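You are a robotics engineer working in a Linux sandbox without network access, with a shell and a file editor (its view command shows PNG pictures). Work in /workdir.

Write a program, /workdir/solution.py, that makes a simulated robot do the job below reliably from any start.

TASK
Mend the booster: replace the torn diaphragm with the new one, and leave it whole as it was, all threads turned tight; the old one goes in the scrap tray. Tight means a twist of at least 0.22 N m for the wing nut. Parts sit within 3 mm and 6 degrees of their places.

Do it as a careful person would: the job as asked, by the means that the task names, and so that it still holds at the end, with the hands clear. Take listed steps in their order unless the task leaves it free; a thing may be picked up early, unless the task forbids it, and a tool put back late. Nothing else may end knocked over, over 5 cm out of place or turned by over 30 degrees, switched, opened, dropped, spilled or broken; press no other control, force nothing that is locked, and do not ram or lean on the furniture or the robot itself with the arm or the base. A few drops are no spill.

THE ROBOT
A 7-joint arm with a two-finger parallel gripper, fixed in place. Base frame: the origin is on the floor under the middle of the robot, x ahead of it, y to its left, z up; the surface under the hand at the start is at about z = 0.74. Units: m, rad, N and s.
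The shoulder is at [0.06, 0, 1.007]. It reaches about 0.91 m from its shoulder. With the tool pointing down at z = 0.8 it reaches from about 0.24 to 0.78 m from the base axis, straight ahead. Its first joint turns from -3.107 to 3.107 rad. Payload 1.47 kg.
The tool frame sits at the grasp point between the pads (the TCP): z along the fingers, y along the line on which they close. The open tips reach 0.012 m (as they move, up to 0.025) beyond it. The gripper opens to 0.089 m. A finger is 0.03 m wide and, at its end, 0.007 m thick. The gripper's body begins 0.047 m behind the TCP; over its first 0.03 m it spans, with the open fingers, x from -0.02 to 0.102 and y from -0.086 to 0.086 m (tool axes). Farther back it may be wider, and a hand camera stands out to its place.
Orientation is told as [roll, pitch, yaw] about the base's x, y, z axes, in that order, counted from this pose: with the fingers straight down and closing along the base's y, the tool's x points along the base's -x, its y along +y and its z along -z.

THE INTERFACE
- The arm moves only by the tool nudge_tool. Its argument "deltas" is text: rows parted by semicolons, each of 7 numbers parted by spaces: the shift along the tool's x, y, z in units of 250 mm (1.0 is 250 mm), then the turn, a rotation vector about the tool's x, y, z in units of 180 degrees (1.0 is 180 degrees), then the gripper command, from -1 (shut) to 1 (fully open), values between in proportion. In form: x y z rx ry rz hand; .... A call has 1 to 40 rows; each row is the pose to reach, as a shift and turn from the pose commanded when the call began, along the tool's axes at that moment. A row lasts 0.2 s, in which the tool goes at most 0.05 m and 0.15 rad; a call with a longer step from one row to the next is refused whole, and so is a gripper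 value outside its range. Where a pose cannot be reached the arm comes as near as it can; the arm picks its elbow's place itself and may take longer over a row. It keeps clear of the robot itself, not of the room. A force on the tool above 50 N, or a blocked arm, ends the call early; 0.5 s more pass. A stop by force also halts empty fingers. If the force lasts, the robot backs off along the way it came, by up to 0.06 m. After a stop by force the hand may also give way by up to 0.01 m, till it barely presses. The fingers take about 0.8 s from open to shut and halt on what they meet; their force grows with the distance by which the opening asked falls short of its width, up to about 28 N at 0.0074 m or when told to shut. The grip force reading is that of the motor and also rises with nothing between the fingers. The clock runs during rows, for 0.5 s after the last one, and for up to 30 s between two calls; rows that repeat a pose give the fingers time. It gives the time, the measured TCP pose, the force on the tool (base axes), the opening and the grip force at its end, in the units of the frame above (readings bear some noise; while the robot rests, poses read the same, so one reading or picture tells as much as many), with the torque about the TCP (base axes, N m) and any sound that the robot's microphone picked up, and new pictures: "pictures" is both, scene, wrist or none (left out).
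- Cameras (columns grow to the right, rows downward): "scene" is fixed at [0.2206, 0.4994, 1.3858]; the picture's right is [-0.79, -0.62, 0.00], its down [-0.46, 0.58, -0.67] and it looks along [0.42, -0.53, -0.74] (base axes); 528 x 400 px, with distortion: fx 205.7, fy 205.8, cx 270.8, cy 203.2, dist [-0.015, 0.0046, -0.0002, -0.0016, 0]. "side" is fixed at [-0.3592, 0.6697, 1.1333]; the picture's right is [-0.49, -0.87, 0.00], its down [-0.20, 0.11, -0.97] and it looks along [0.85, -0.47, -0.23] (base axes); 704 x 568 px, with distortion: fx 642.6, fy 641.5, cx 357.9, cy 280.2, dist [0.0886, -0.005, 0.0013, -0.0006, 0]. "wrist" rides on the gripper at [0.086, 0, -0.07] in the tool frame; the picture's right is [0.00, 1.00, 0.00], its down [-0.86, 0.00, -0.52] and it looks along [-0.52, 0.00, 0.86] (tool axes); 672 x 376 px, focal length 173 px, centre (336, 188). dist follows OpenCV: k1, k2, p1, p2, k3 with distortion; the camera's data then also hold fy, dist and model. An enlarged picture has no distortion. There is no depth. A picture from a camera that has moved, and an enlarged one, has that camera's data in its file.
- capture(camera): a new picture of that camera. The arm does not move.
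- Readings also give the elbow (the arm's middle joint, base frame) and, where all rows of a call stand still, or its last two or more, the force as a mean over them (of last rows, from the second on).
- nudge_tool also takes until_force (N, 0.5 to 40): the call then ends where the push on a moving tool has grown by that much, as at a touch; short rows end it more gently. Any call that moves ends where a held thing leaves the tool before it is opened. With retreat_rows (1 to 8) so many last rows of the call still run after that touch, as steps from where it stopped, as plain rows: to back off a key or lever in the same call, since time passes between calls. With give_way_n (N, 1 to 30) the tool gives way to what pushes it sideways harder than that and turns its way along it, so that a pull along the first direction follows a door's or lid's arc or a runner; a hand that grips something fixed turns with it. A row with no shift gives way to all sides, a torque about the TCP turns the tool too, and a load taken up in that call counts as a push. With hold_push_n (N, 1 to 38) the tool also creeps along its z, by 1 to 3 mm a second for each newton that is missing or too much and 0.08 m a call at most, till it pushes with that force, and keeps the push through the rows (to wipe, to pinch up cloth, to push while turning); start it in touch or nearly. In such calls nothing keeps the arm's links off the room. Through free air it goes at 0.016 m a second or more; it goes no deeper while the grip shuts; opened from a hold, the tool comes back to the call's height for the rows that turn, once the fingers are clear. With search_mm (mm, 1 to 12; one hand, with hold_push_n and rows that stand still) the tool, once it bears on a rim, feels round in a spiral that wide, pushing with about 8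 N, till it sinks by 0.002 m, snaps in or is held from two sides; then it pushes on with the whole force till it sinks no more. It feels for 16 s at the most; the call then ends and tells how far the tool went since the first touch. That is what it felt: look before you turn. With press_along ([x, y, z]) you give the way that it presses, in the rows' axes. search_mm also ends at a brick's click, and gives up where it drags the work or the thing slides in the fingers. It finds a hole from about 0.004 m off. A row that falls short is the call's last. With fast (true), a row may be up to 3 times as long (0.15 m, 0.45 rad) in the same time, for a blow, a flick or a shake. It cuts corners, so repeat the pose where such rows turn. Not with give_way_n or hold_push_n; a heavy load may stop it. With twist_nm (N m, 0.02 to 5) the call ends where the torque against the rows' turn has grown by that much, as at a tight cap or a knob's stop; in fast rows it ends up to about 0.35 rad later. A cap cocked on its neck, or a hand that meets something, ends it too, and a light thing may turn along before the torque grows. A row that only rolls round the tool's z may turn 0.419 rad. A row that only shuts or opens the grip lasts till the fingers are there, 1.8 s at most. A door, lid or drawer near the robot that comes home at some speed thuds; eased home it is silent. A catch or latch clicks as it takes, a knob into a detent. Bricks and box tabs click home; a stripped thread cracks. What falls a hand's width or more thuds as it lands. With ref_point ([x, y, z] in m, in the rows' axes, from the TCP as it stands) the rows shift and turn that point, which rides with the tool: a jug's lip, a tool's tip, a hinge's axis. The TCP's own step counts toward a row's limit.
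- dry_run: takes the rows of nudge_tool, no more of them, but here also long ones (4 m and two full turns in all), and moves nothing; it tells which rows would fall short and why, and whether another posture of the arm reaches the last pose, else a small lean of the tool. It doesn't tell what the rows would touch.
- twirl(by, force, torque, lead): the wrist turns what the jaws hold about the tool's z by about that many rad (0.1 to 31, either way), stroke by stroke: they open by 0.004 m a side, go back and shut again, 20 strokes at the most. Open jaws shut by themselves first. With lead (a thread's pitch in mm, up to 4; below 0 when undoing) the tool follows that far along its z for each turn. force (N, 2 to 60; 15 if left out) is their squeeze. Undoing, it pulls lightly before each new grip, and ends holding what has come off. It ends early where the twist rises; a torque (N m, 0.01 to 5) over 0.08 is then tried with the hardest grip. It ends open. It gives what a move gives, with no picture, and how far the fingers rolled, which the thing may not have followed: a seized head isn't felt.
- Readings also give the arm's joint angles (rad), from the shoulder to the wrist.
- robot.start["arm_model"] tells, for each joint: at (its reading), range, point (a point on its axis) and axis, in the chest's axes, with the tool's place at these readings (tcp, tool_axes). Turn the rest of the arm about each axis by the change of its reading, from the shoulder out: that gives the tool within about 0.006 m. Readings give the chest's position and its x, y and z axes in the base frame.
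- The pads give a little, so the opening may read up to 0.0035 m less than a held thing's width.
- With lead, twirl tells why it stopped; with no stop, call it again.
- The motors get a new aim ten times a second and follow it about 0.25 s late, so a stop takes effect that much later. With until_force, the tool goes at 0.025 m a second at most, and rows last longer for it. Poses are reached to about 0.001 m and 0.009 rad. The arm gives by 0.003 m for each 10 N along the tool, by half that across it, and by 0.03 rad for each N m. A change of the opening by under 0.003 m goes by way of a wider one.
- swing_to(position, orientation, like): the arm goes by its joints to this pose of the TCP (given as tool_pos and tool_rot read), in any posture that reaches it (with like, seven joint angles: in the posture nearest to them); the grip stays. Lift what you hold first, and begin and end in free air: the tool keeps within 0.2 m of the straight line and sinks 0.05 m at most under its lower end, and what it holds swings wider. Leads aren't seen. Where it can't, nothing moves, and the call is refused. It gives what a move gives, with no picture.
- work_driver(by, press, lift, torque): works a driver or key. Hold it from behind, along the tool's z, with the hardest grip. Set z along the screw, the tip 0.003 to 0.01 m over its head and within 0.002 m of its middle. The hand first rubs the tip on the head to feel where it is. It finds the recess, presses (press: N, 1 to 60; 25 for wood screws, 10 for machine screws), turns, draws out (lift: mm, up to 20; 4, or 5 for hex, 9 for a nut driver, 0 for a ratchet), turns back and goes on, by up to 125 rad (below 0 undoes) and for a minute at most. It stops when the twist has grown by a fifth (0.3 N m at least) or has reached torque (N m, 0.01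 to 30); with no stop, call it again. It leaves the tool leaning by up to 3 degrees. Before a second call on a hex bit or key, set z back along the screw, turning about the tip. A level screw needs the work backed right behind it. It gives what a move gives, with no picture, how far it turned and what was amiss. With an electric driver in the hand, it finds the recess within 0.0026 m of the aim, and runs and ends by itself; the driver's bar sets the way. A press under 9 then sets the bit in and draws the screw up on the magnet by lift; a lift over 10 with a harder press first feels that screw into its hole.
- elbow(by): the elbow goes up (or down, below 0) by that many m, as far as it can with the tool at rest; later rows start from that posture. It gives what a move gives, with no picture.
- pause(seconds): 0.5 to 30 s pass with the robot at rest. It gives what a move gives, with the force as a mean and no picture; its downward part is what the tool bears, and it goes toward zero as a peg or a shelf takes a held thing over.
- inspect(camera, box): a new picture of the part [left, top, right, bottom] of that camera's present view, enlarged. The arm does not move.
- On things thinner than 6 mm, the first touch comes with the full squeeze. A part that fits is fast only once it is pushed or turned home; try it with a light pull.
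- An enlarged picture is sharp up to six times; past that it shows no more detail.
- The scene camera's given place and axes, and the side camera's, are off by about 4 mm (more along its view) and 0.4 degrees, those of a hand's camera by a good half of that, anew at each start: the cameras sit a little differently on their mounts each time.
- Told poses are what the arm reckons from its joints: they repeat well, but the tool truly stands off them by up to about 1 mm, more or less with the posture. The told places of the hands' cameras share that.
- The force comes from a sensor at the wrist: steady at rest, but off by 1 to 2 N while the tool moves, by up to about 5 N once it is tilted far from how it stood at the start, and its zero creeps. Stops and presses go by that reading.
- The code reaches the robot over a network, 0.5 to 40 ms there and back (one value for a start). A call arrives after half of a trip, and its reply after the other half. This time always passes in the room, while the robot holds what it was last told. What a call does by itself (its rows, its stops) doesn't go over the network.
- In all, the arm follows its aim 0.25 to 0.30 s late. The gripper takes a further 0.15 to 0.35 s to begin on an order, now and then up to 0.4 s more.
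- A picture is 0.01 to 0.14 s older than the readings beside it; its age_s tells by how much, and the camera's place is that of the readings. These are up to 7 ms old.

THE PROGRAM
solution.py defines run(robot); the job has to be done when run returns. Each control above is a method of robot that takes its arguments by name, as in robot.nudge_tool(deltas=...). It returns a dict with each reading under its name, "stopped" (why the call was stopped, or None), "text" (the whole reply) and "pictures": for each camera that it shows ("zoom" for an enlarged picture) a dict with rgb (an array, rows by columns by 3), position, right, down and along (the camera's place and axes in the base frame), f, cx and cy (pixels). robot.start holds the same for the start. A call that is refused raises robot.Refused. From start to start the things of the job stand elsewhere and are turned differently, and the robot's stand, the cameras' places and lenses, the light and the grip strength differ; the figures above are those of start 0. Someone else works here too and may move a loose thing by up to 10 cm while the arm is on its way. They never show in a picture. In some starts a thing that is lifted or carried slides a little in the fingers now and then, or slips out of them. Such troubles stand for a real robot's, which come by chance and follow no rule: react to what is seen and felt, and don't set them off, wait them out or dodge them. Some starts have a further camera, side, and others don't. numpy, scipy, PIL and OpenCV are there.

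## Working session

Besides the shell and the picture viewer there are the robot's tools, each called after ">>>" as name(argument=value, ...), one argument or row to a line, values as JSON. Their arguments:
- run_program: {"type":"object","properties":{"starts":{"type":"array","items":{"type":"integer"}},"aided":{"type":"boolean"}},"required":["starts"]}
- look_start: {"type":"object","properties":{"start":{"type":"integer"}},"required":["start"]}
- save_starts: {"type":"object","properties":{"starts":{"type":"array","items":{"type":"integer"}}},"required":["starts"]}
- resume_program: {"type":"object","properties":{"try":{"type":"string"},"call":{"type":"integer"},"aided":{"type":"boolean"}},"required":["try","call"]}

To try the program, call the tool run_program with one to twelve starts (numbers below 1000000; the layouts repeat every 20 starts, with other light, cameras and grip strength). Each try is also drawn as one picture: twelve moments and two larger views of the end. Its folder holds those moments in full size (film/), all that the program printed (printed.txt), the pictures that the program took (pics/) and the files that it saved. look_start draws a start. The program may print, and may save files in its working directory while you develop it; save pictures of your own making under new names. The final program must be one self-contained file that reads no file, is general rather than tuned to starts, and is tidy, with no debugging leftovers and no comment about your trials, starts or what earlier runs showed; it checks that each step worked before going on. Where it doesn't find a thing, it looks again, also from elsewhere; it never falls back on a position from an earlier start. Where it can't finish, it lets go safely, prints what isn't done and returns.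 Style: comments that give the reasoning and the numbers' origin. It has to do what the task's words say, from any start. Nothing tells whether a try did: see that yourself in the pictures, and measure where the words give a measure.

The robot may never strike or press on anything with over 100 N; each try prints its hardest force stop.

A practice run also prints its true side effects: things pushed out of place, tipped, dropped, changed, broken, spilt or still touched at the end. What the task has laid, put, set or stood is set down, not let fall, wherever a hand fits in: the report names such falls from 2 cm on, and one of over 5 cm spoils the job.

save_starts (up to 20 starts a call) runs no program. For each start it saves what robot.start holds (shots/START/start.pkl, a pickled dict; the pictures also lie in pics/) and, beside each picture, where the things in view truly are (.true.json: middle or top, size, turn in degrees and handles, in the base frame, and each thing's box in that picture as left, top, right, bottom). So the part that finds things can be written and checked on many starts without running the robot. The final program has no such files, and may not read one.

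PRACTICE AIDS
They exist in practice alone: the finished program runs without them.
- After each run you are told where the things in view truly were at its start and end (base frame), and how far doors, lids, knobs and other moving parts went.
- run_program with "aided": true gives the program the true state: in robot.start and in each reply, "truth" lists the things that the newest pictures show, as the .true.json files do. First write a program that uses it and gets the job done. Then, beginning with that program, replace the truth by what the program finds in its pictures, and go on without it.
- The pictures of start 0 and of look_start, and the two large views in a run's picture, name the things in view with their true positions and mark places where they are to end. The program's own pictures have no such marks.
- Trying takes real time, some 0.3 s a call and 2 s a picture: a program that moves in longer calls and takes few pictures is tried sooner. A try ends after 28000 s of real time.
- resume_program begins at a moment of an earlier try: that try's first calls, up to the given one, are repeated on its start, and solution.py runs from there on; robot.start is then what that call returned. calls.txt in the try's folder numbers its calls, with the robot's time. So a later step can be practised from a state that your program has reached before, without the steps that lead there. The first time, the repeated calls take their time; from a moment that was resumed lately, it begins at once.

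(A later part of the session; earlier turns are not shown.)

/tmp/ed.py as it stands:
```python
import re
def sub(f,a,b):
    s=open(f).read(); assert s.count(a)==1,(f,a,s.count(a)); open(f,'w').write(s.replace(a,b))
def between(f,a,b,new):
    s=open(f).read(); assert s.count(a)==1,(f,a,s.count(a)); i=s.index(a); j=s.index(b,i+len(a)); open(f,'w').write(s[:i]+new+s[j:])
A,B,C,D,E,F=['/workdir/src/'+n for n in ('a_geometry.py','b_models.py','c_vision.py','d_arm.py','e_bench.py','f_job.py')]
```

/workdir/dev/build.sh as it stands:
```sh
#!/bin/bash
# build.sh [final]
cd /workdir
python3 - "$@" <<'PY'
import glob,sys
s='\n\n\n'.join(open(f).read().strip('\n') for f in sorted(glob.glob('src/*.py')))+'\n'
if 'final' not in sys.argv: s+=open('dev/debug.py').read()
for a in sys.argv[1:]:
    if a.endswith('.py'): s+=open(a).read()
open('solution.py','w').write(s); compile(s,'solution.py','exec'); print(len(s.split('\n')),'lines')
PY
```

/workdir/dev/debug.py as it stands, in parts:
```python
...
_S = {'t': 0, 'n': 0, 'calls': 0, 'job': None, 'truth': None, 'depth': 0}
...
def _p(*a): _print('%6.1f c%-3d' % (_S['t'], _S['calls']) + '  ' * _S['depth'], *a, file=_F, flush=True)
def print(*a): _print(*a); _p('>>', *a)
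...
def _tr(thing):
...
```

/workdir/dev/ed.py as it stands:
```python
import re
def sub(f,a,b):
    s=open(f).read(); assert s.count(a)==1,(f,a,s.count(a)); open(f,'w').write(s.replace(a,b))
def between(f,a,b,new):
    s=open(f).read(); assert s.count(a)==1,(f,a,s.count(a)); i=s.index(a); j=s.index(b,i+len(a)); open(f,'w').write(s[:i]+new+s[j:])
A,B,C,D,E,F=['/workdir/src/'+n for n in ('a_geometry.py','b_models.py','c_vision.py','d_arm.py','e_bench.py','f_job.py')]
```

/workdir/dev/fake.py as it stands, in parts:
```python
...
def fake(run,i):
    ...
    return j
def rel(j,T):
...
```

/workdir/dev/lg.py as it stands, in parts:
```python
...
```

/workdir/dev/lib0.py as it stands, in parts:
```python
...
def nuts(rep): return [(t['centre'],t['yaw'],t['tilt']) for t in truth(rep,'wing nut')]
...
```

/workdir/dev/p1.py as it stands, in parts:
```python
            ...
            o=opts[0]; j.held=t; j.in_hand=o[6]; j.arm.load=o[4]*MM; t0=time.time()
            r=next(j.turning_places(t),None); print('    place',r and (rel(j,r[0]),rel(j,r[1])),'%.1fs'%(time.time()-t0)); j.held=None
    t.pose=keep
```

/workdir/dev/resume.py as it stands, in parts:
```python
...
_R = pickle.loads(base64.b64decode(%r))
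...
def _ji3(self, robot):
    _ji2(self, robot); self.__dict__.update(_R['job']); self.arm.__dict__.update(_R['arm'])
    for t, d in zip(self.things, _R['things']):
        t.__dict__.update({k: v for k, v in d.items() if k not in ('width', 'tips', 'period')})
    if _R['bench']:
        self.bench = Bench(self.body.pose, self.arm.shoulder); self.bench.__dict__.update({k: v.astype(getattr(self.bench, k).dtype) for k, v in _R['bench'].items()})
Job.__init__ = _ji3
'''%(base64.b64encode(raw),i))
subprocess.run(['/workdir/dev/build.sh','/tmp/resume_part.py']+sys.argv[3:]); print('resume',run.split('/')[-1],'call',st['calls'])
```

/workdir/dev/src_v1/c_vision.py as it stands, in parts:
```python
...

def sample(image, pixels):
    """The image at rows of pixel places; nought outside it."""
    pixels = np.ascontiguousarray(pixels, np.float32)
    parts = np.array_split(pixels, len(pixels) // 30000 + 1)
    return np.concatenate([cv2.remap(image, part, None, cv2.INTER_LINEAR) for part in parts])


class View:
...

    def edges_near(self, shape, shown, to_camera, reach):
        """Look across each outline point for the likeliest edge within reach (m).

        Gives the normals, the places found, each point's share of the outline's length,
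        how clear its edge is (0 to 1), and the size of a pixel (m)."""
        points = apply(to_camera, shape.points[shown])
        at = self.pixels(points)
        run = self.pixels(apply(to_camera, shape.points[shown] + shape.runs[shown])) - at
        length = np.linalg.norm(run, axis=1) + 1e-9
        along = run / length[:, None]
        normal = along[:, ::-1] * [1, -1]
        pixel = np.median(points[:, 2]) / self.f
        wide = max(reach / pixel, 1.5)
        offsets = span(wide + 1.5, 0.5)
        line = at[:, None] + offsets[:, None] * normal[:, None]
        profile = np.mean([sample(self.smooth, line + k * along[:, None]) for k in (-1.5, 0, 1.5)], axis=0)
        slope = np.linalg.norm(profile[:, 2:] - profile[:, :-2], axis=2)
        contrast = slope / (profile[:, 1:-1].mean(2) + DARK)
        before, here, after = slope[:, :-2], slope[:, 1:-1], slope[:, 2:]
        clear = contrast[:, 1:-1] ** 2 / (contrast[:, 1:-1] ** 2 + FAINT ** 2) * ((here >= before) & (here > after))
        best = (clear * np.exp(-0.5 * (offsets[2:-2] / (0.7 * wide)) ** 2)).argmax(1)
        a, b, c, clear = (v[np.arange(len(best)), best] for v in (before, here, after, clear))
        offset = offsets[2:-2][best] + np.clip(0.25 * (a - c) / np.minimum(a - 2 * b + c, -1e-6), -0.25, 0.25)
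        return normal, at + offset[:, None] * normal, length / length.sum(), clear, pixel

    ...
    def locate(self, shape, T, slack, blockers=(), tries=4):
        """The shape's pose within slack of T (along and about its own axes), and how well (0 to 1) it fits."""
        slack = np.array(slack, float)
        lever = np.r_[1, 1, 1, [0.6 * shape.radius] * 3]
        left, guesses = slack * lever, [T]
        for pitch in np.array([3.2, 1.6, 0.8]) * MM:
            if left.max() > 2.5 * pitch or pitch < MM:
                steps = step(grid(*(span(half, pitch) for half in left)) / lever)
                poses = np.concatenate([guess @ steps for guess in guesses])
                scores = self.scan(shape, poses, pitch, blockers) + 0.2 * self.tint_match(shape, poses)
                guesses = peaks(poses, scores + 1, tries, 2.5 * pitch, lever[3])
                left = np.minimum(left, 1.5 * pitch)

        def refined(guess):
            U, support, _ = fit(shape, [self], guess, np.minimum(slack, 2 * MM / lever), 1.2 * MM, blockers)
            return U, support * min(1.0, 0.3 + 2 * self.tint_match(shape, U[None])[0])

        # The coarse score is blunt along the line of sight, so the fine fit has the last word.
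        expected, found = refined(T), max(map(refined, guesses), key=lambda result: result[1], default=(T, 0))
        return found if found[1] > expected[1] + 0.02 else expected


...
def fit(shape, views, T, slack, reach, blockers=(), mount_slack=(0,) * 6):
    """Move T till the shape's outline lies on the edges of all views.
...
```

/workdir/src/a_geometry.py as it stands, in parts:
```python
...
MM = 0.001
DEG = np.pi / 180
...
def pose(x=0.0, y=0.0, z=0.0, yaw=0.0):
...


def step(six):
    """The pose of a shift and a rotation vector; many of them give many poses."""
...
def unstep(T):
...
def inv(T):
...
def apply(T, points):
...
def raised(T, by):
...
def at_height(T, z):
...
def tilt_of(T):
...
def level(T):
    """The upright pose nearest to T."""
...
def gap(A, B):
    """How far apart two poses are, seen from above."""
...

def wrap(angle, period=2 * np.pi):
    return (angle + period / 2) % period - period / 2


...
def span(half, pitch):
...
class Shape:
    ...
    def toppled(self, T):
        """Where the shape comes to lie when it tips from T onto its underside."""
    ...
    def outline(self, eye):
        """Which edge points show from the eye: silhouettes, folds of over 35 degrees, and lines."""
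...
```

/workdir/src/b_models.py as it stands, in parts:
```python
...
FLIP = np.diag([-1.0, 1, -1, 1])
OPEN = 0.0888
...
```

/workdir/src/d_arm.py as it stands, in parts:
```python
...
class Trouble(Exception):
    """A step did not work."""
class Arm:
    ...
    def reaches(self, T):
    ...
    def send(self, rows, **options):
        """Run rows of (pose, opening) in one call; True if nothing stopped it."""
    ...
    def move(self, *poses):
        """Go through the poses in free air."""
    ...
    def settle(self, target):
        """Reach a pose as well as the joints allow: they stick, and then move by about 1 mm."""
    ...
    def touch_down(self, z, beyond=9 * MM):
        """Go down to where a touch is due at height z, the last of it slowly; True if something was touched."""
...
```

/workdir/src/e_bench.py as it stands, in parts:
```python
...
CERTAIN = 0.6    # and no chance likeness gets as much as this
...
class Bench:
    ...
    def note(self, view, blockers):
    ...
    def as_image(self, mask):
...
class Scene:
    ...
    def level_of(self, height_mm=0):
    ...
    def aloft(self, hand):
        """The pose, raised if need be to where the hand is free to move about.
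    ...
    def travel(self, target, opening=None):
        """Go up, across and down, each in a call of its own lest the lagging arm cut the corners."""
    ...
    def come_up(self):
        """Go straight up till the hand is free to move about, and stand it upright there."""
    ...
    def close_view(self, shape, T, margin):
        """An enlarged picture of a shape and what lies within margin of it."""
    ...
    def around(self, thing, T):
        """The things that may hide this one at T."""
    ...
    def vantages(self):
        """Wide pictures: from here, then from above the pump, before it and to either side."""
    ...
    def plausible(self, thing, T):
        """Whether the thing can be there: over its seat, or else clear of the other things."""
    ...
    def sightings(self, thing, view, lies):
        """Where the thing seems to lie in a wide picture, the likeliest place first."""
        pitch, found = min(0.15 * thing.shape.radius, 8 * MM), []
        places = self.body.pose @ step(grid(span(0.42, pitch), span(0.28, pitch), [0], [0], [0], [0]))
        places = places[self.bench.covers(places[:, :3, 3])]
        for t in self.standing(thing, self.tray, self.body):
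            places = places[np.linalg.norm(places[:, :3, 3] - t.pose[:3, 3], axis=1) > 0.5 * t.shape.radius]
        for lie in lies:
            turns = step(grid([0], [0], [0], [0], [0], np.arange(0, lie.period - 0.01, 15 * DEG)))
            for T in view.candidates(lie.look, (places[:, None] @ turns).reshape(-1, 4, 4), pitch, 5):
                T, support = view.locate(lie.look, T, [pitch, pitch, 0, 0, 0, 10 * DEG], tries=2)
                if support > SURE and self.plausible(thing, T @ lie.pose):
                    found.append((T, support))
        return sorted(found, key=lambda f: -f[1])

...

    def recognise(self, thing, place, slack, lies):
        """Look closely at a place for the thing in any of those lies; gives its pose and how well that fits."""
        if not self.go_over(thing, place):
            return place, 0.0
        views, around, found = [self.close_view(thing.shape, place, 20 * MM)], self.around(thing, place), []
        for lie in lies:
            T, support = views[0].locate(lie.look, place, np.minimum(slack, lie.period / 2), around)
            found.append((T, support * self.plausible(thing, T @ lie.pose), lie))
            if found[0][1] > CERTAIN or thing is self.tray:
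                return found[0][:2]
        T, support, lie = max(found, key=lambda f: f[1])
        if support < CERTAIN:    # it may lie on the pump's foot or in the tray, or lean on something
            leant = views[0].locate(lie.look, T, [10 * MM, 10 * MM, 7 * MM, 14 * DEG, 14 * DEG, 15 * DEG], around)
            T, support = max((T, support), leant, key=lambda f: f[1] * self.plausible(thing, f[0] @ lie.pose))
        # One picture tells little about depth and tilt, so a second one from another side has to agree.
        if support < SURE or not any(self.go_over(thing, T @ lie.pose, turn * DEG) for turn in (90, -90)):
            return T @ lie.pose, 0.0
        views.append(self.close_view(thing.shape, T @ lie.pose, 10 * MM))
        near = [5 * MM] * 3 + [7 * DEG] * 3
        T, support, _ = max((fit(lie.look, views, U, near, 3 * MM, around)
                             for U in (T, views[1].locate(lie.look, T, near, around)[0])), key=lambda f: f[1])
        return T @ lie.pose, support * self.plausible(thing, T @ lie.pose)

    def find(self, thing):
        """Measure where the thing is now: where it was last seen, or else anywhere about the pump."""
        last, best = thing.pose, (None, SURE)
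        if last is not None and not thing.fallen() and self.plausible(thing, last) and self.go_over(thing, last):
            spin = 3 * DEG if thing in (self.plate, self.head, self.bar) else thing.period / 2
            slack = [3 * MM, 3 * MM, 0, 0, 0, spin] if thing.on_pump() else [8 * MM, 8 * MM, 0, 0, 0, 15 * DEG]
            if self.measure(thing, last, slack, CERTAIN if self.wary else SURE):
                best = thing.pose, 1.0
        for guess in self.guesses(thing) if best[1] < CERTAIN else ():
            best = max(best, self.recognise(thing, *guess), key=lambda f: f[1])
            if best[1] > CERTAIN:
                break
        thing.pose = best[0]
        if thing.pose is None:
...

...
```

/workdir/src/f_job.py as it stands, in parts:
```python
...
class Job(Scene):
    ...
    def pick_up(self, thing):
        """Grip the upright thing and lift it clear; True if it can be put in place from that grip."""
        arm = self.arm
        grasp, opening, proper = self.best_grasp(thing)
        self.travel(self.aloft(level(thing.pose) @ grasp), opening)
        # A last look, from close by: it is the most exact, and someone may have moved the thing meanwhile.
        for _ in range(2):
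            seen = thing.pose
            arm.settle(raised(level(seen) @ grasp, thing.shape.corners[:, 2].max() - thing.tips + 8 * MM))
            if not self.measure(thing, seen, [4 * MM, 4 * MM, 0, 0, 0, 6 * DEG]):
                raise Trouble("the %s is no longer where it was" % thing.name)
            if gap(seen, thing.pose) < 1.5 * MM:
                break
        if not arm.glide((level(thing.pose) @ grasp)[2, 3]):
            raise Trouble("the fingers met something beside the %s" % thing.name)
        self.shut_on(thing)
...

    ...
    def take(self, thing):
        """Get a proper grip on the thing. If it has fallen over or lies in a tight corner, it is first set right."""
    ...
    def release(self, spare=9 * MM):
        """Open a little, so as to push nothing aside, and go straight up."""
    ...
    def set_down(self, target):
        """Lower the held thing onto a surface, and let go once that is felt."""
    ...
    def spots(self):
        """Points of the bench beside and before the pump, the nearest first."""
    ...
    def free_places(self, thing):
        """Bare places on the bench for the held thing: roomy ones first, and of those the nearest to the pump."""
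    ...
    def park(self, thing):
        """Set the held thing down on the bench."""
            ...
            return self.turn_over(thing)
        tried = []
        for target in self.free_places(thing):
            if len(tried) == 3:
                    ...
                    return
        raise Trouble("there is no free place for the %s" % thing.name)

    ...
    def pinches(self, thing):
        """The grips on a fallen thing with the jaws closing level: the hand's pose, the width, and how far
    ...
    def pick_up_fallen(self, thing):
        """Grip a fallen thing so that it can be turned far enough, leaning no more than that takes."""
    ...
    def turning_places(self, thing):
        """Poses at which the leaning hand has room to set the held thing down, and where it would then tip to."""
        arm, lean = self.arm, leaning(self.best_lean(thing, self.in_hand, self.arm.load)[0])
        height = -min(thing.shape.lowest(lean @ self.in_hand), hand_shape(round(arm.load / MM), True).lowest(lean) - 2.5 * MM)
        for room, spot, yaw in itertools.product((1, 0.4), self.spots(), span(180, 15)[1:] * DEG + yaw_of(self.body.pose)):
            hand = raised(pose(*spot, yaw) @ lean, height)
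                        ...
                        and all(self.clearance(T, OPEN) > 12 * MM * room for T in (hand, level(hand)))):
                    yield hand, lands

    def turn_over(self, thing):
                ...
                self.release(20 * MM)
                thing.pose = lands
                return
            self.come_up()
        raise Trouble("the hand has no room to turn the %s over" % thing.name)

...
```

```bash
cd /workdir; export OMP_NUM_THREADS=1; cat > /tmp/e6.py <<'E'
exec(open('/workdir/dev/ed.py').read())
between(F,'''        arm = self.arm
        for hand, lands in itertools.islice''','''        raise Trouble("the hand has no room to turn''','''        arm = self.arm
        for hand, lands in itertools.islice(apart(self.turning_places(thing)), 3):
            self.travel(self.aloft(level(hand)))
            arm.move(self.aloft(hand))
            arm.settle(raised(hand, 20 * MM))
            if np.abs(arm.pose - raised(hand, 20 * MM)).max() < 0.02 and gap(arm.pose, hand) < 3 * MM:
                arm.touch_down(hand[2, 3], beyond=MM)
            if arm.pose[2, 3] < hand[2, 3] + 8 * MM:
                self.release(20 * MM)
                thing.pose = lands
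                return
            self.come_up()
''')
sub(F,'''        for hand, lands in itertools.islice(apart(self.turning_places(thing)), 3):
''','''        for hand in itertools.islice(apart(self.turning_places(thing)), 3):
''')
sub(F,"                thing.pose = lands\n","                thing.pose = at_height(thing.shape.toppled(thing.pose), self.level_of())\n")
sub(F,"                    yield hand, lands\n","                    yield hand\n")
sub(F,"to set the held thing down, and where it would then tip to.","to set the held thing down, and the thing to tip over.")
sub(F,"itertools.product((1, 0.4), self.spots(), span(180","itertools.product((1, 0.5, 0.2), self.spots(), span(180")
between(F,'''        tried = []
        for target in self.free_places''','''        raise Trouble("there is no free place''','''        for target in itertools.islice(apart(self.free_places(thing)), 3):
            self.travel(self.aloft(target @ inv(self.in_hand)))
            if self.set_down(target):
                thing.pose = target
                return
''')
sub(A,'''def wrap(angle''','''def apart(poses, least=0.08):
    """Those of the poses that do not lie near an earlier one."""
    given = []
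    for T in poses:
        if all(gap(T, other) > least for other in given):
            given.append(T)
            yield T


def wrap(angle''')
between(E,'''        tried = []
        for view in self.vantages''','''    def recognise''','''        sighted = (T for view in self.vantages() for lies in (thing.lies[:1], thing.lies[1:])
                   for T, _ in self.sightings(thing, view, lies)[:3])
        for T in apart(sighted, 8 * MM):
            yield T, anyhow, thing.lies

''')
s=open('/workdir/dev/p1.py').read()
s=s.replace("r and (rel(j,r[0]),rel(j,r[1]))","None if r is None else rel(j,r)")
open('/workdir/dev/p1.py','w').write(s)
s=open('/workdir/dev/resume.py').read()
s=s.replace("for k, v in _R['bench'].items()})\n","for k, v in _R['bench'].items()})\n        self.bench.top = cv2.morphologyEx(np.pad(self.bench.as_image(self.bench.bare), 14), cv2.MORPH_CLOSE, np.ones((27, 27)))[14:-14, 14:-14].ravel() > 0\n").replace("if k not in ('width', 'tips', 'period')","if k in ('pose', 'seat')")
open('/workdir/dev/resume.py','w').write(s)
E
python3 /tmp/e6.py; python3 dev/p1.py 015_start13 | head -6
cat > dev/mid.py <<'E'

# resume just after the new diaphragm has slipped; stop after that step
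_ji4 = Job.__init__
def _ji5(self, robot):
    _ji4(self, robot); a = self.arm; a.note(robot.r.start); a.aim = a.pose; a.grip = 0; a.load = None
    self.held = self.new; self.in_hand = pose(z=-0.031)
Job.__init__ = _ji5
_steps3 = Job.steps
def _st3(self):
    n, f = _steps3(self)[0]; once = []
    def g():
        if not once: once.append(1); raise Trouble('slipped')
        f()
    return [(n, g)]
Job.steps = _st3
E
python3 dev/resume.py 015_start21 7 dev/mid.py
```

```text
[('pump', '(-0 0 0.0 y0 t0)'), ('scrap tray', '(240 11 0.0 y-0 t0)'), ('torn diaphragm', '(239 11 4.0 y-136 t0)'), ('new diaphragm', '(103 13 0.0 y52 t0)'), ('valve plate', '(140 -140 0.0 y-180 t0)'), ('pump head', '(-160 -100 0.0 y0 t0)'), ('clamp bar', '(-160 -0 0.0 y-0 t0)'), ('first wing nut', '(-61 -100 0.0 y0 t0)'), ('second wing nut', '(62 -100 0.0 y-180 t0)')]
shoulder [ 0.0014 -0.6048  0.2672]
new diaphragm lie 180 192 0.1s
    lean 38 -> 68 left 74 w 51.7 self 6.0 room -20.1 reach False [11.7744 -3.1549  6.9572]
    lean 38 -> 68 left 74 w 51.7 self 6.0 room 1.6 reach False [12.1897  0.      6.9572]
    place (-0 -120 25.2 y-165 t68) 1.9s
1777 lines
resume 015_start21 call 208
```

>>> resume_program(
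  try="015_start21",
  call=219,
  aided=true,
)

```text
start 21: the program ran to its end; ended at 556 s after 58 calls; force stops 0; side effects: none; picture: runs/016_start21/film.png
truly, at the start (base frame, m): diaphragm middle [0.472, 0.302, 0.749], turned -118.0 degrees; valve plate middle [0.435, 0.435, 0.837], turned -45.0 degrees; pump head middle [0.435, 0.435, 0.86], turned -45.0 degrees; clamp bar middle [0.435, 0.435, 0.881], turned -45.0 degrees; wing nut middle [0.409, 0.46, 0.897], turned -45.0 degrees; wing nut middle [0.46, 0.41, 0.897], turned -45.0 degrees; torn diaphragm middle [0.435, 0.435, 0.821], turned -45.0 degrees; scrap top [0.612, 0.272, 0.744], turned -45.0 degrees
truly, at the end (base frame, m): diaphragm middle [0.434, 0.435, 0.821], turned -45.0 degrees; valve plate middle [0.293, 0.604, 0.747], turned -45.0 degrees; pump head middle [0.265, 0.491, 0.756], turned -45.0 degrees; clamp bar middle [0.363, 0.307, 0.745], turned -45.0 degrees; wing nut middle [0.321, 0.406, 0.751], turned 135.0 degrees; wing nut middle [0.349, 0.519, 0.751], turned 134.0 degrees; torn diaphragm middle [0.611, 0.271, 0.753], turned 178.0 degrees; scrap top [0.612, 0.272, 0.744], turned -45.0 degrees; scrap tray middle [0.612, 0.272, 0.752], turned -45.0 degrees; leaflet middle [0.585, 0.708, 0.873], turned -54.0 degrees
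Could not put on the new diaphragm: slipped
The booster is mended.
cpu 10
```

```bash
cd /workdir; cut -c1-190 runs/016_start21/log.txt
```

```text
   0.0 c208 >> Could not put on the new diaphragm: slipped
   0.0 c208 let_go 
 454.5 c210 == step 7
 454.5 c210 put_on new diaphragm
 454.5 c210   find new diaphragm
 457.6 c212       locate v38 NEW_DIAPHRAGM (114.6 -59.0 0.0 y-174.5 t0.0) q0.06 moved [ 7.96 -6.61  0.    0.    0.   18.71]
 457.6 c213         locate v39 NEW_DIAPHRAGM (117.1 -42.6 0.0 y-20.0 t0.0) q0.07 moved [ 14.74  20.03   0.     0.     0.   -65.04]
 457.6 c213         locate v39 NEW_DIAPHRAGM (122.3 -42.3 18.0 y-36.9 t180.0) q0.17 moved [ 18.7   16.57   0.     0.     0.   -34.44]
 457.6 c213         locate v39 NEW_DIAPHRAGM (139.3 -49.8 26.0 y90.2 t90.0) q0.61 moved [18.99 -7.16  0.    0.    0.   45.13]
 461.9 c215         locate v40 NEW_DIAPHRAGM (131.1 -41.8 31.0 y101.4 t80.5) q0.22 moved [  3.87   2.83   7.49 -12.45   9.66  -0.39]
 461.9 c215     recognise new diaphragm (120.9 -67.2 0.0 y45.1 t0.0)   ->  (138.9 -49.8 26.4 y90.6 t89.9) q0.37
 461.9 c216       locate v41 NEW_DIAPHRAGM (124.9 8.6 0.0 y43.3 t0.0) q0.51 moved [ 0.61  0.46  0.    0.    0.   -1.66]
 467.0 c218         locate v42 NEW_DIAPHRAGM (125.5 8.4 0.0 y43.3 t0.0) q0.15 moved [ 0.33 -0.47  0.    0.    0.    0.  ]
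 467.0 c218         locate v42 NEW_DIAPHRAGM (124.8 8.3 18.0 y-104.0 t180.0) q0.64 moved [-0.3  -0.12  0.    0.    0.   -0.11]
 467.0 c218         locate v42 NEW_DIAPHRAGM (131.6 5.8 26.0 y-15.6 t90.0) q0.22 moved [ -1.7    1.07   0.     0.     0.   -58.89]
 471.0 c220         locate v43 NEW_DIAPHRAGM (124.4 8.1 17.3 y93.9 t179.3) q0.67 moved [-0.57  0.02 -0.7  -0.31  0.66  0.85]
 471.0 c220     recognise new diaphragm (124.9 8.6 0.0 y43.3 t0.0)   ->  (124.3 8.1 17.5 y-139.8 t179.6) q0.64
 471.0 c220   pick_up_fallen new diaphragm
 483.4 c225     settle (125.5 7.0 58.0 y134.8 t38.0) ->  (125.8 7.2 58.4 y134.8 t38.0) F[-0.6 -0.5 -0.9] Tz-0.08 w63.5 j7 1.09
 485.4 c226     glide 0.7689 -> True (125.2 7.5 27.6 y134.8 t38.0) F[-0.8 -0.5 -0.7] Tz-0.08 w63.5 j7 1.02
 488.1 c228     glide 0.7789 -> True (125.2 7.0 37.3 y134.8 t38.0) F[-0.9 -0.8 -1.5] Tz-0.10 w52.1 j7 1.04
 491.6 c230   turn_over new diaphragm
 504.2 c234     settle (160.0 -140.0 45.2 y-30.0 t68.0) ->  (160.5 -140.2 45.5 y-30.0 t67.7) F[-0.6 -1.5 -1.5] Tz-0.16 w52.1 j7 -2.73
 506.6 c235     touch_down 0.7661 -> False (160.4 -140.1 24.2 y-30.0 t67.7) F[-0.7 -1.4 -1.6] Tz-0.17 w52.1 j7 -2.76
 511.8 c238   find new diaphragm
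 517.9 c241       locate v44 NEW_DIAPHRAGM (166.9 -151.7 0.0 y77.3 t0.0) q0.79 moved [-6.9  -8.96  0.    0.    0.   17.44]
 517.9 c241   pick_up new diaphragm
 517.9 c241     best_grasp new diaphragm ->  [  0.     0.    31.27   0.     0.   120.  ] w72 True
 523.3 c244     settle (166.9 -151.7 48.3 y-162.7 t0.0) ->  (167.1 -151.5 47.6 y-162.8 t0.1) F[-0.4  0.4 -0.7] Tz0.01 w71.9 j7 0.89
 523.3 c245       locate v45 NEW_DIAPHRAGM (166.9 -151.4 0.0 y77.3 t0.0) q0.76 moved [ 0.27  0.1   0.    0.    0.   -0.03]
 524.8 c246     glide 0.7722 -> True (166.9 -151.3 30.9 y-162.8 t0.0) F[-0.5  0.3 -0.4] Tz0.00 w71.9 j7 0.86
 526.5 c247     shut_on new diaphragm ->  (167.0 -151.2 31.2 y-162.8 t0.1) F[-0.5  0.4 -0.5] Tz0.00 w52.1 j7 0.86
 527.5 c248     glide 0.7822 -> True (167.1 -151.7 41.0 y-162.8 t0.1) F[-0.5  0.2 -1.2] Tz0.00 w52.1 j7 0.88
 527.5 c248   insert new diaphragm 78.5000 72.0000
 534.8 c252         locate v46 NEW_DIAPHRAGM (1.3 -0.2 183.1 y-120.0 t1.6) q0.82 moved [-0.04 -0.04  0.62 -0.   -1.44  0.32]
 534.8 c252     check_hold  ->  [   0.47   -0.04  -30.54    1.57   -0.75 -119.61] truth [0.435, 0.434, 0.931] y-45.0 t0
 538.8 c255     settle (0.3 0.1 197.3 y-0.4 t1.4) ->  (-0.1 0.7 196.6 y-0.4 t1.4) F[-0.5  0.3 -1.3] Tz0.01 w52.1 j7 -1.51
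 542.8 c256     glide 0.8580 -> True (0.3 0.3 116.5 y-0.4 t1.4) F[-0.7  0.4 -1.4] Tz0.01 w52.1 j7 -1.53
 544.7 c258     settle (0.3 0.1 117.0 y-0.4 t1.4) ->  (-0.2 0.2 116.8 y-0.4 t1.4) F[-0.5  0.4 -1.1] Tz0.01 w52.1 j7 -1.53
 544.7 c259         locate v47 NEW_DIAPHRAGM (-0.4 0.1 86.3 y-120.1 t0.2) q0.85 moved [ 0.   -0.01  0.03 -0.   -0.08 -0.04]
 544.7 c259     check_hold  ->  [   0.49   -0.06  -30.5     1.66   -0.8  -119.64] truth [0.434, 0.435, 0.835] y-45.0 t2
 548.3 c260     touch_down 0.8499 -> False (0.0 0.1 104.0 y-0.4 t1.4) F[-0.4  0.1 -0.7] Tz0.01 w52.1 j7 -1.53
 550.3 c261     touch_down 0.8434 -> True (-0.3 0.0 103.5 y-0.4 t1.2) F[-0.5 -0.1  0. ] Tz0.01 w52.1 j7 -1.52
 555.9 c266     locate v48 NEW_DIAPHRAGM (-0.2 -0.3 73.3 y-120.2 t1.2) q0.92 moved [ 0.21  0.48  0.31  0.87  0.3  -0.16]
 555.9 c266 >> The booster is mended.
 555.9 c266 >> cpu 10
```

View /workdir/runs/016_start21/film.png

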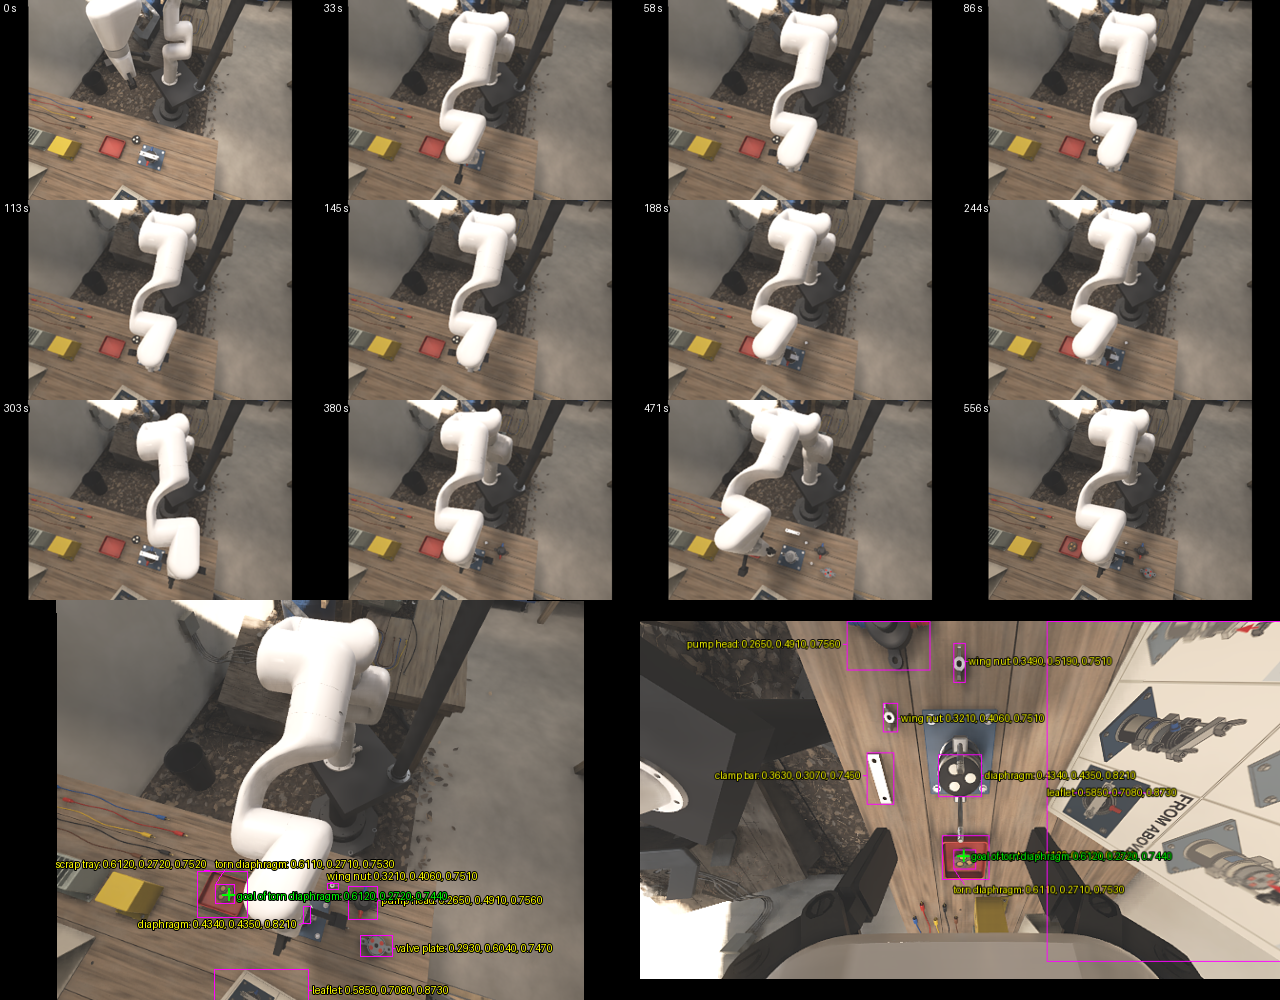

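```bash
cd /workdir; export OMP_NUM_THREADS=1
cat > /tmp/e7.py <<'E'
exec(open('/workdir/dev/ed.py').read())
sub(C,'''    def edges_near(self''','''    def share_seen(self, shape, T, blockers):
        return len(self.outline(shape, T, blockers)) / max(len(shape.outline(apply(inv(T), self.camera[:3, 3]))), 1)

    def edges_near(self''')
between(E,'''        views, around, found = [self.close''','''        # One picture tells little''','''        views, around, found = [self.close_view(thing.shape, place, 20 * MM)], self.around(thing, place), []

        def judged(lie, T, support, *_):
            # A small piece of an outline fits almost anywhere.
            seen = min(view.share_seen(lie.look, T, around) for view in views)
            return T, support * min(seen / 0.6, 1) * self.plausible(thing, T @ lie.pose), lie

        for lie in lies:
            found.append(judged(lie, *views[0].locate(lie.look, place, np.minimum(slack, lie.period / 2), around)))
            if found[0][1] > CERTAIN or thing is self.tray:
                return found[0][:2]
        T, support, lie = max(found, key=score)
        if support < CERTAIN:    # it may lie on the pump's foot or in the tray, or lean on something
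            leant = views[0].locate(lie.look, T, [10 * MM, 10 * MM, 7 * MM, 14 * DEG, 14 * DEG, 15 * DEG], around)
            T, support, _ = max(found + [judged(lie, *leant)], key=score)
''')
between(E,'''        T, support, _ = max((fit(lie.look''','''    def find(self''','''        T, support, _ = max((judged(lie, *fit(lie.look, views, U, near, 3 * MM, around))
                             for U in (T, views[1].locate(lie.look, T, near, around)[0])), key=score)
        return T @ lie.pose, support

''')
s=open(E).read()
s=s.replace("key=lambda f: f[1]","key=score").replace("key=lambda f: -f[1]","key=score, reverse=True"); open(E,'w').write(s)
sub(C,"key=lambda result: result[1]","key=score")
sub(C,'''def sample(image''','''def score(found):
    """Of a pose and how well it fits, the latter."""
    return found[1]


def sample(image''')
E
python3 /tmp/e7.py
cat > dev/drops.py <<'E'

# practice: let parts fall on purpose, then recover them
_rng = None
def _drop(j, thing, mode):
    a = j.arm; a_wary = j.wary
    _p('#### DROP', thing.name, mode)
    if mode == 'real':
        j.take(thing)
        share = _rng.uniform(0, 0.8)
        T = a.aim.copy(); T[:2, 3] = share * T[:2, 3] + (1 - share) * j.body.pose[:2, 3] + _rng.normal(size=2) * 0.004
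        j.travel(j.aloft(T))
    else:
        j.find(thing)
        if thing is j.bar:
            j.take(thing); j.come_up()
            hand = next(iter(j.free_places(thing))) @ inv(j.in_hand)
            j.travel(j.aloft(hand)); a.move(raised(hand, 0.022) @ step([0, 0, 0, 50 * DEG * _rng.choice([-1, 1]), 0, 0]))
        else:
            opts = [o for o in j.pinches(thing) if tilt_of(o[0]) > (30 if mode == 'flip' else 0) * DEG and a.reaches(o[0]) and a.reaches(j.aloft(level(o[0])))]
            _rng.shuffle(opts)
            _pin, _bl = j.pinches, j.best_lean
            j.pinches = lambda t: opts; j.best_lean = lambda *k: (0, _rng.uniform(1, 3))
            try: ok = j.pick_up_fallen(thing)
            finally: del j.pinches, j.best_lean
            if not ok: j.take(thing); j.come_up()
            j.best_lean = lambda *k: (76 * DEG, 0)
            try: hand = next(j.turning_places(thing))
            finally: del j.best_lean
            hand = raised(hand, _rng.uniform(0.0, 0.03))
            j.travel(j.aloft(level(hand))); a.move(j.aloft(hand)); a.move(hand)
    a.load = None; a.send([(a.aim, OPEN)] * 3)
    raise Trouble('practice drop')
_steps4 = Job.steps
def _st4(self):
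    global _rng
    _rng = np.random.default_rng(int(self.arm.shoulder[0] * 1e6) + int(abs(self.arm.pose[1, 3]) * 1e6) + SEED)
    out = _steps4(self)[:max(0, 7 - _S.get('first', 0))]
    for name, mode in PLAN:
        thing = self.nuts[int(name[-1])] if 'nut' in name else getattr(self, name)
        def trial(thing=thing, mode=mode, once=[]):
            if thing.name in _S.setdefault('lost', set()): return
            once.append(1)
            if len(once) == 1: _drop(self, thing, mode)
            if len(once) == 4: _S['lost'].add(thing.name); print('FAILED', thing.name, mode); return
            self.wary = True
            self.take(thing); self.park(thing); self.wary = False; self.find(thing); _p('#### OK', thing.name, _tr(thing))
        out.append(('practise %s %s' % (name, mode), functools.partial(trial, once=[])))
    return out
Job.steps = _st4
E
cat > /tmp/plan.py <<'E'

SEED = 0
PLAN = [('plate', 'flip'), ('head', 'flip'), ('nut0', 'any'), ('bar', 'any'), ('nut1', 'flip'), ('head', 'any'), ('plate', 'any')]
_tp = Job.turning_places
def _tp2(self, thing):
    for hand in _tp(self, thing):
        rows = [self.aloft(level(hand)), self.aloft(hand), hand]
        six = [unstep(inv(self.arm.aim @ FLIP) @ T @ FLIP) for T in rows]
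        r = self.robot.dry_run(deltas=';'.join(' '.join('%.5f' % v for v in (*s[:3] / .25, *s[3:] / np.pi, -1)) for s in six))
        _p('DRY', {k: v for k, v in r.items() if k != 'pictures'})
        yield hand
Job.turning_places = _tp2
E
python3 dev/resume.py 015_start21 7 dev/drops.py /tmp/plan.py
```

```text
1836 lines
resume 015_start21 call 208
```

>>> resume_program(
  try="015_start21",
  call=208,
  aided=true,
)

```text
start 21: the program crashed; ended at 903 s after 244 calls; force stops 0; side effects: none; picture: runs/017_start21/film.png
truly, at the start (base frame, m): diaphragm middle [0.472, 0.302, 0.749], turned -118.0 degrees; valve plate middle [0.435, 0.435, 0.837], turned -45.0 degrees; pump head middle [0.435, 0.435, 0.86], turned -45.0 degrees; clamp bar middle [0.435, 0.435, 0.881], turned -45.0 degrees; wing nut middle [0.409, 0.46, 0.897], turned -45.0 degrees; wing nut middle [0.46, 0.41, 0.897], turned -45.0 degrees; torn diaphragm middle [0.435, 0.435, 0.821], turned -45.0 degrees; scrap top [0.612, 0.272, 0.744], turned -45.0 degrees
truly, at the end (base frame, m): diaphragm middle [0.472, 0.302, 0.749], turned -118.0 degrees; valve plate middle [0.293, 0.605, 0.747], turned -45.0 degrees; pump head middle [0.265, 0.493, 0.756], turned -45.0 degrees; clamp bar middle [0.363, 0.308, 0.745], turned -45.0 degrees; wing nut middle [0.321, 0.408, 0.751], turned 135.0 degrees; wing nut middle [0.504, 0.264, 0.747], turned -20.0 degrees; torn diaphragm middle [0.611, 0.271, 0.753], turned 178.0 degrees; scrap top [0.612, 0.272, 0.744], turned -45.0 degrees; scrap tray middle [0.612, 0.272, 0.752], turned -45.0 degrees; red plug middle [0.684, 0.016, 0.746], turned 45.0 degrees; black plug middle [0.74, 0.059, 0.746], turned 45.0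 degrees; blue plug middle [0.723, -0.072, 0.746], turned 45.0 degrees; yellow plug middle [0.779, -0.03, 0.746], turned 45.0 degrees; brown plug middle [0.822, 0.027, 0.746], turned 45.0 degrees
Could not practise plate flip: practice drop
Could not practise head flip: the part slipped out of the fingers
Could not practise nut0 any: practice drop
Could not practise bar any: practice drop
Could not practise bar any: the part slipped out of the fingers
Could not practise nut1 flip: practice drop
cpu 70
Traceback (most recent call last):
  File "solution.py", line 1758, in run
    try: _run(_Robot(robot))
         ~~~~^^^^^^^^^^^^^^^
  File "solution.py", line 1653, in run
    action()
    ~~~~~~^^
  File "solution.py", line 1820, in trial
    self.take(thing); self.park(thing); self.wary = False; self.find(thing); _p('#### OK', thing.name, _tr(thing))
    ~~~~~~~~~^^^^^^^
  File "solution.py", line 1191, in take
    self.find(thing)
    ~~~~~~~~~^^^^^^^
  File "solution.py", line 1706, in g
    try: r = f(self, *a, **k)
             ~^^^^^^^^^^^^^^^
  File "solution.py", line 1006, in find
    for guess in self.guesses(thing) if best[1] < CERTAIN else ():
                 ^^^^^^^^^^^^^^^^^^^^^^^^^^^^^^^^^^^^^^^^^^^^^^^^
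  File "solution.py", line 967, in guesses
    for T in apart(sighted, 8 * MM):
             ~~~~~^^^^^^^^^^^^^^^^^
  File "solution.py", line 80, in apart
    for T in poses:
             ^^^^^
  File "solution.py", line 966, in <genexpr>
    for T, _ in self.sightings(thing, view, lies)[:3])
                ~~~~~~~~~~~~~~^^^^^^^^^^^^^^^^^^^
  File "solution.py", line 943, in sightings
    places = places[self.bench.covers(places[:, :3, 3])]
                    ~~~~~~~~~~~~~~~~~^^^^^^^^^^^^^^^^^^
  File "solution.py", line 765, in covers
    return sample(self.as_image(self.top), apply(inv(self.origin), points)[None, :, :2] / self.CELL)[0] > 0
           ~~~~~~^^^^^^^^^^^^^^^^^^^^^^^^^^^^^^^^^^^^^^^^^^^^^^^^^^^^^^^^^^^^^^^^^^^^^^^^^^^^^^^^^^^
  File "solution.py", line 332, in sample
    return np.concatenate([cv2.remap(image, part, None, cv2.INTER_LINEAR) for part in parts])
                           ~~~~~~~~~^^^^^^^^^^^^^^^^^^^^^^^^^^^^^^^^^^^^^
cv2.error: OpenCV(4.12.0) /io/opencv/modules/imgproc/src/imgwarp.cpp:1713: error: (-215:Assertion failed) dst.cols < SHRT_MAX && dst.rows < SHRT_MAX && src.cols < SHRT_MAX && src.rows < SHRT_MAX in function 'remap'
```

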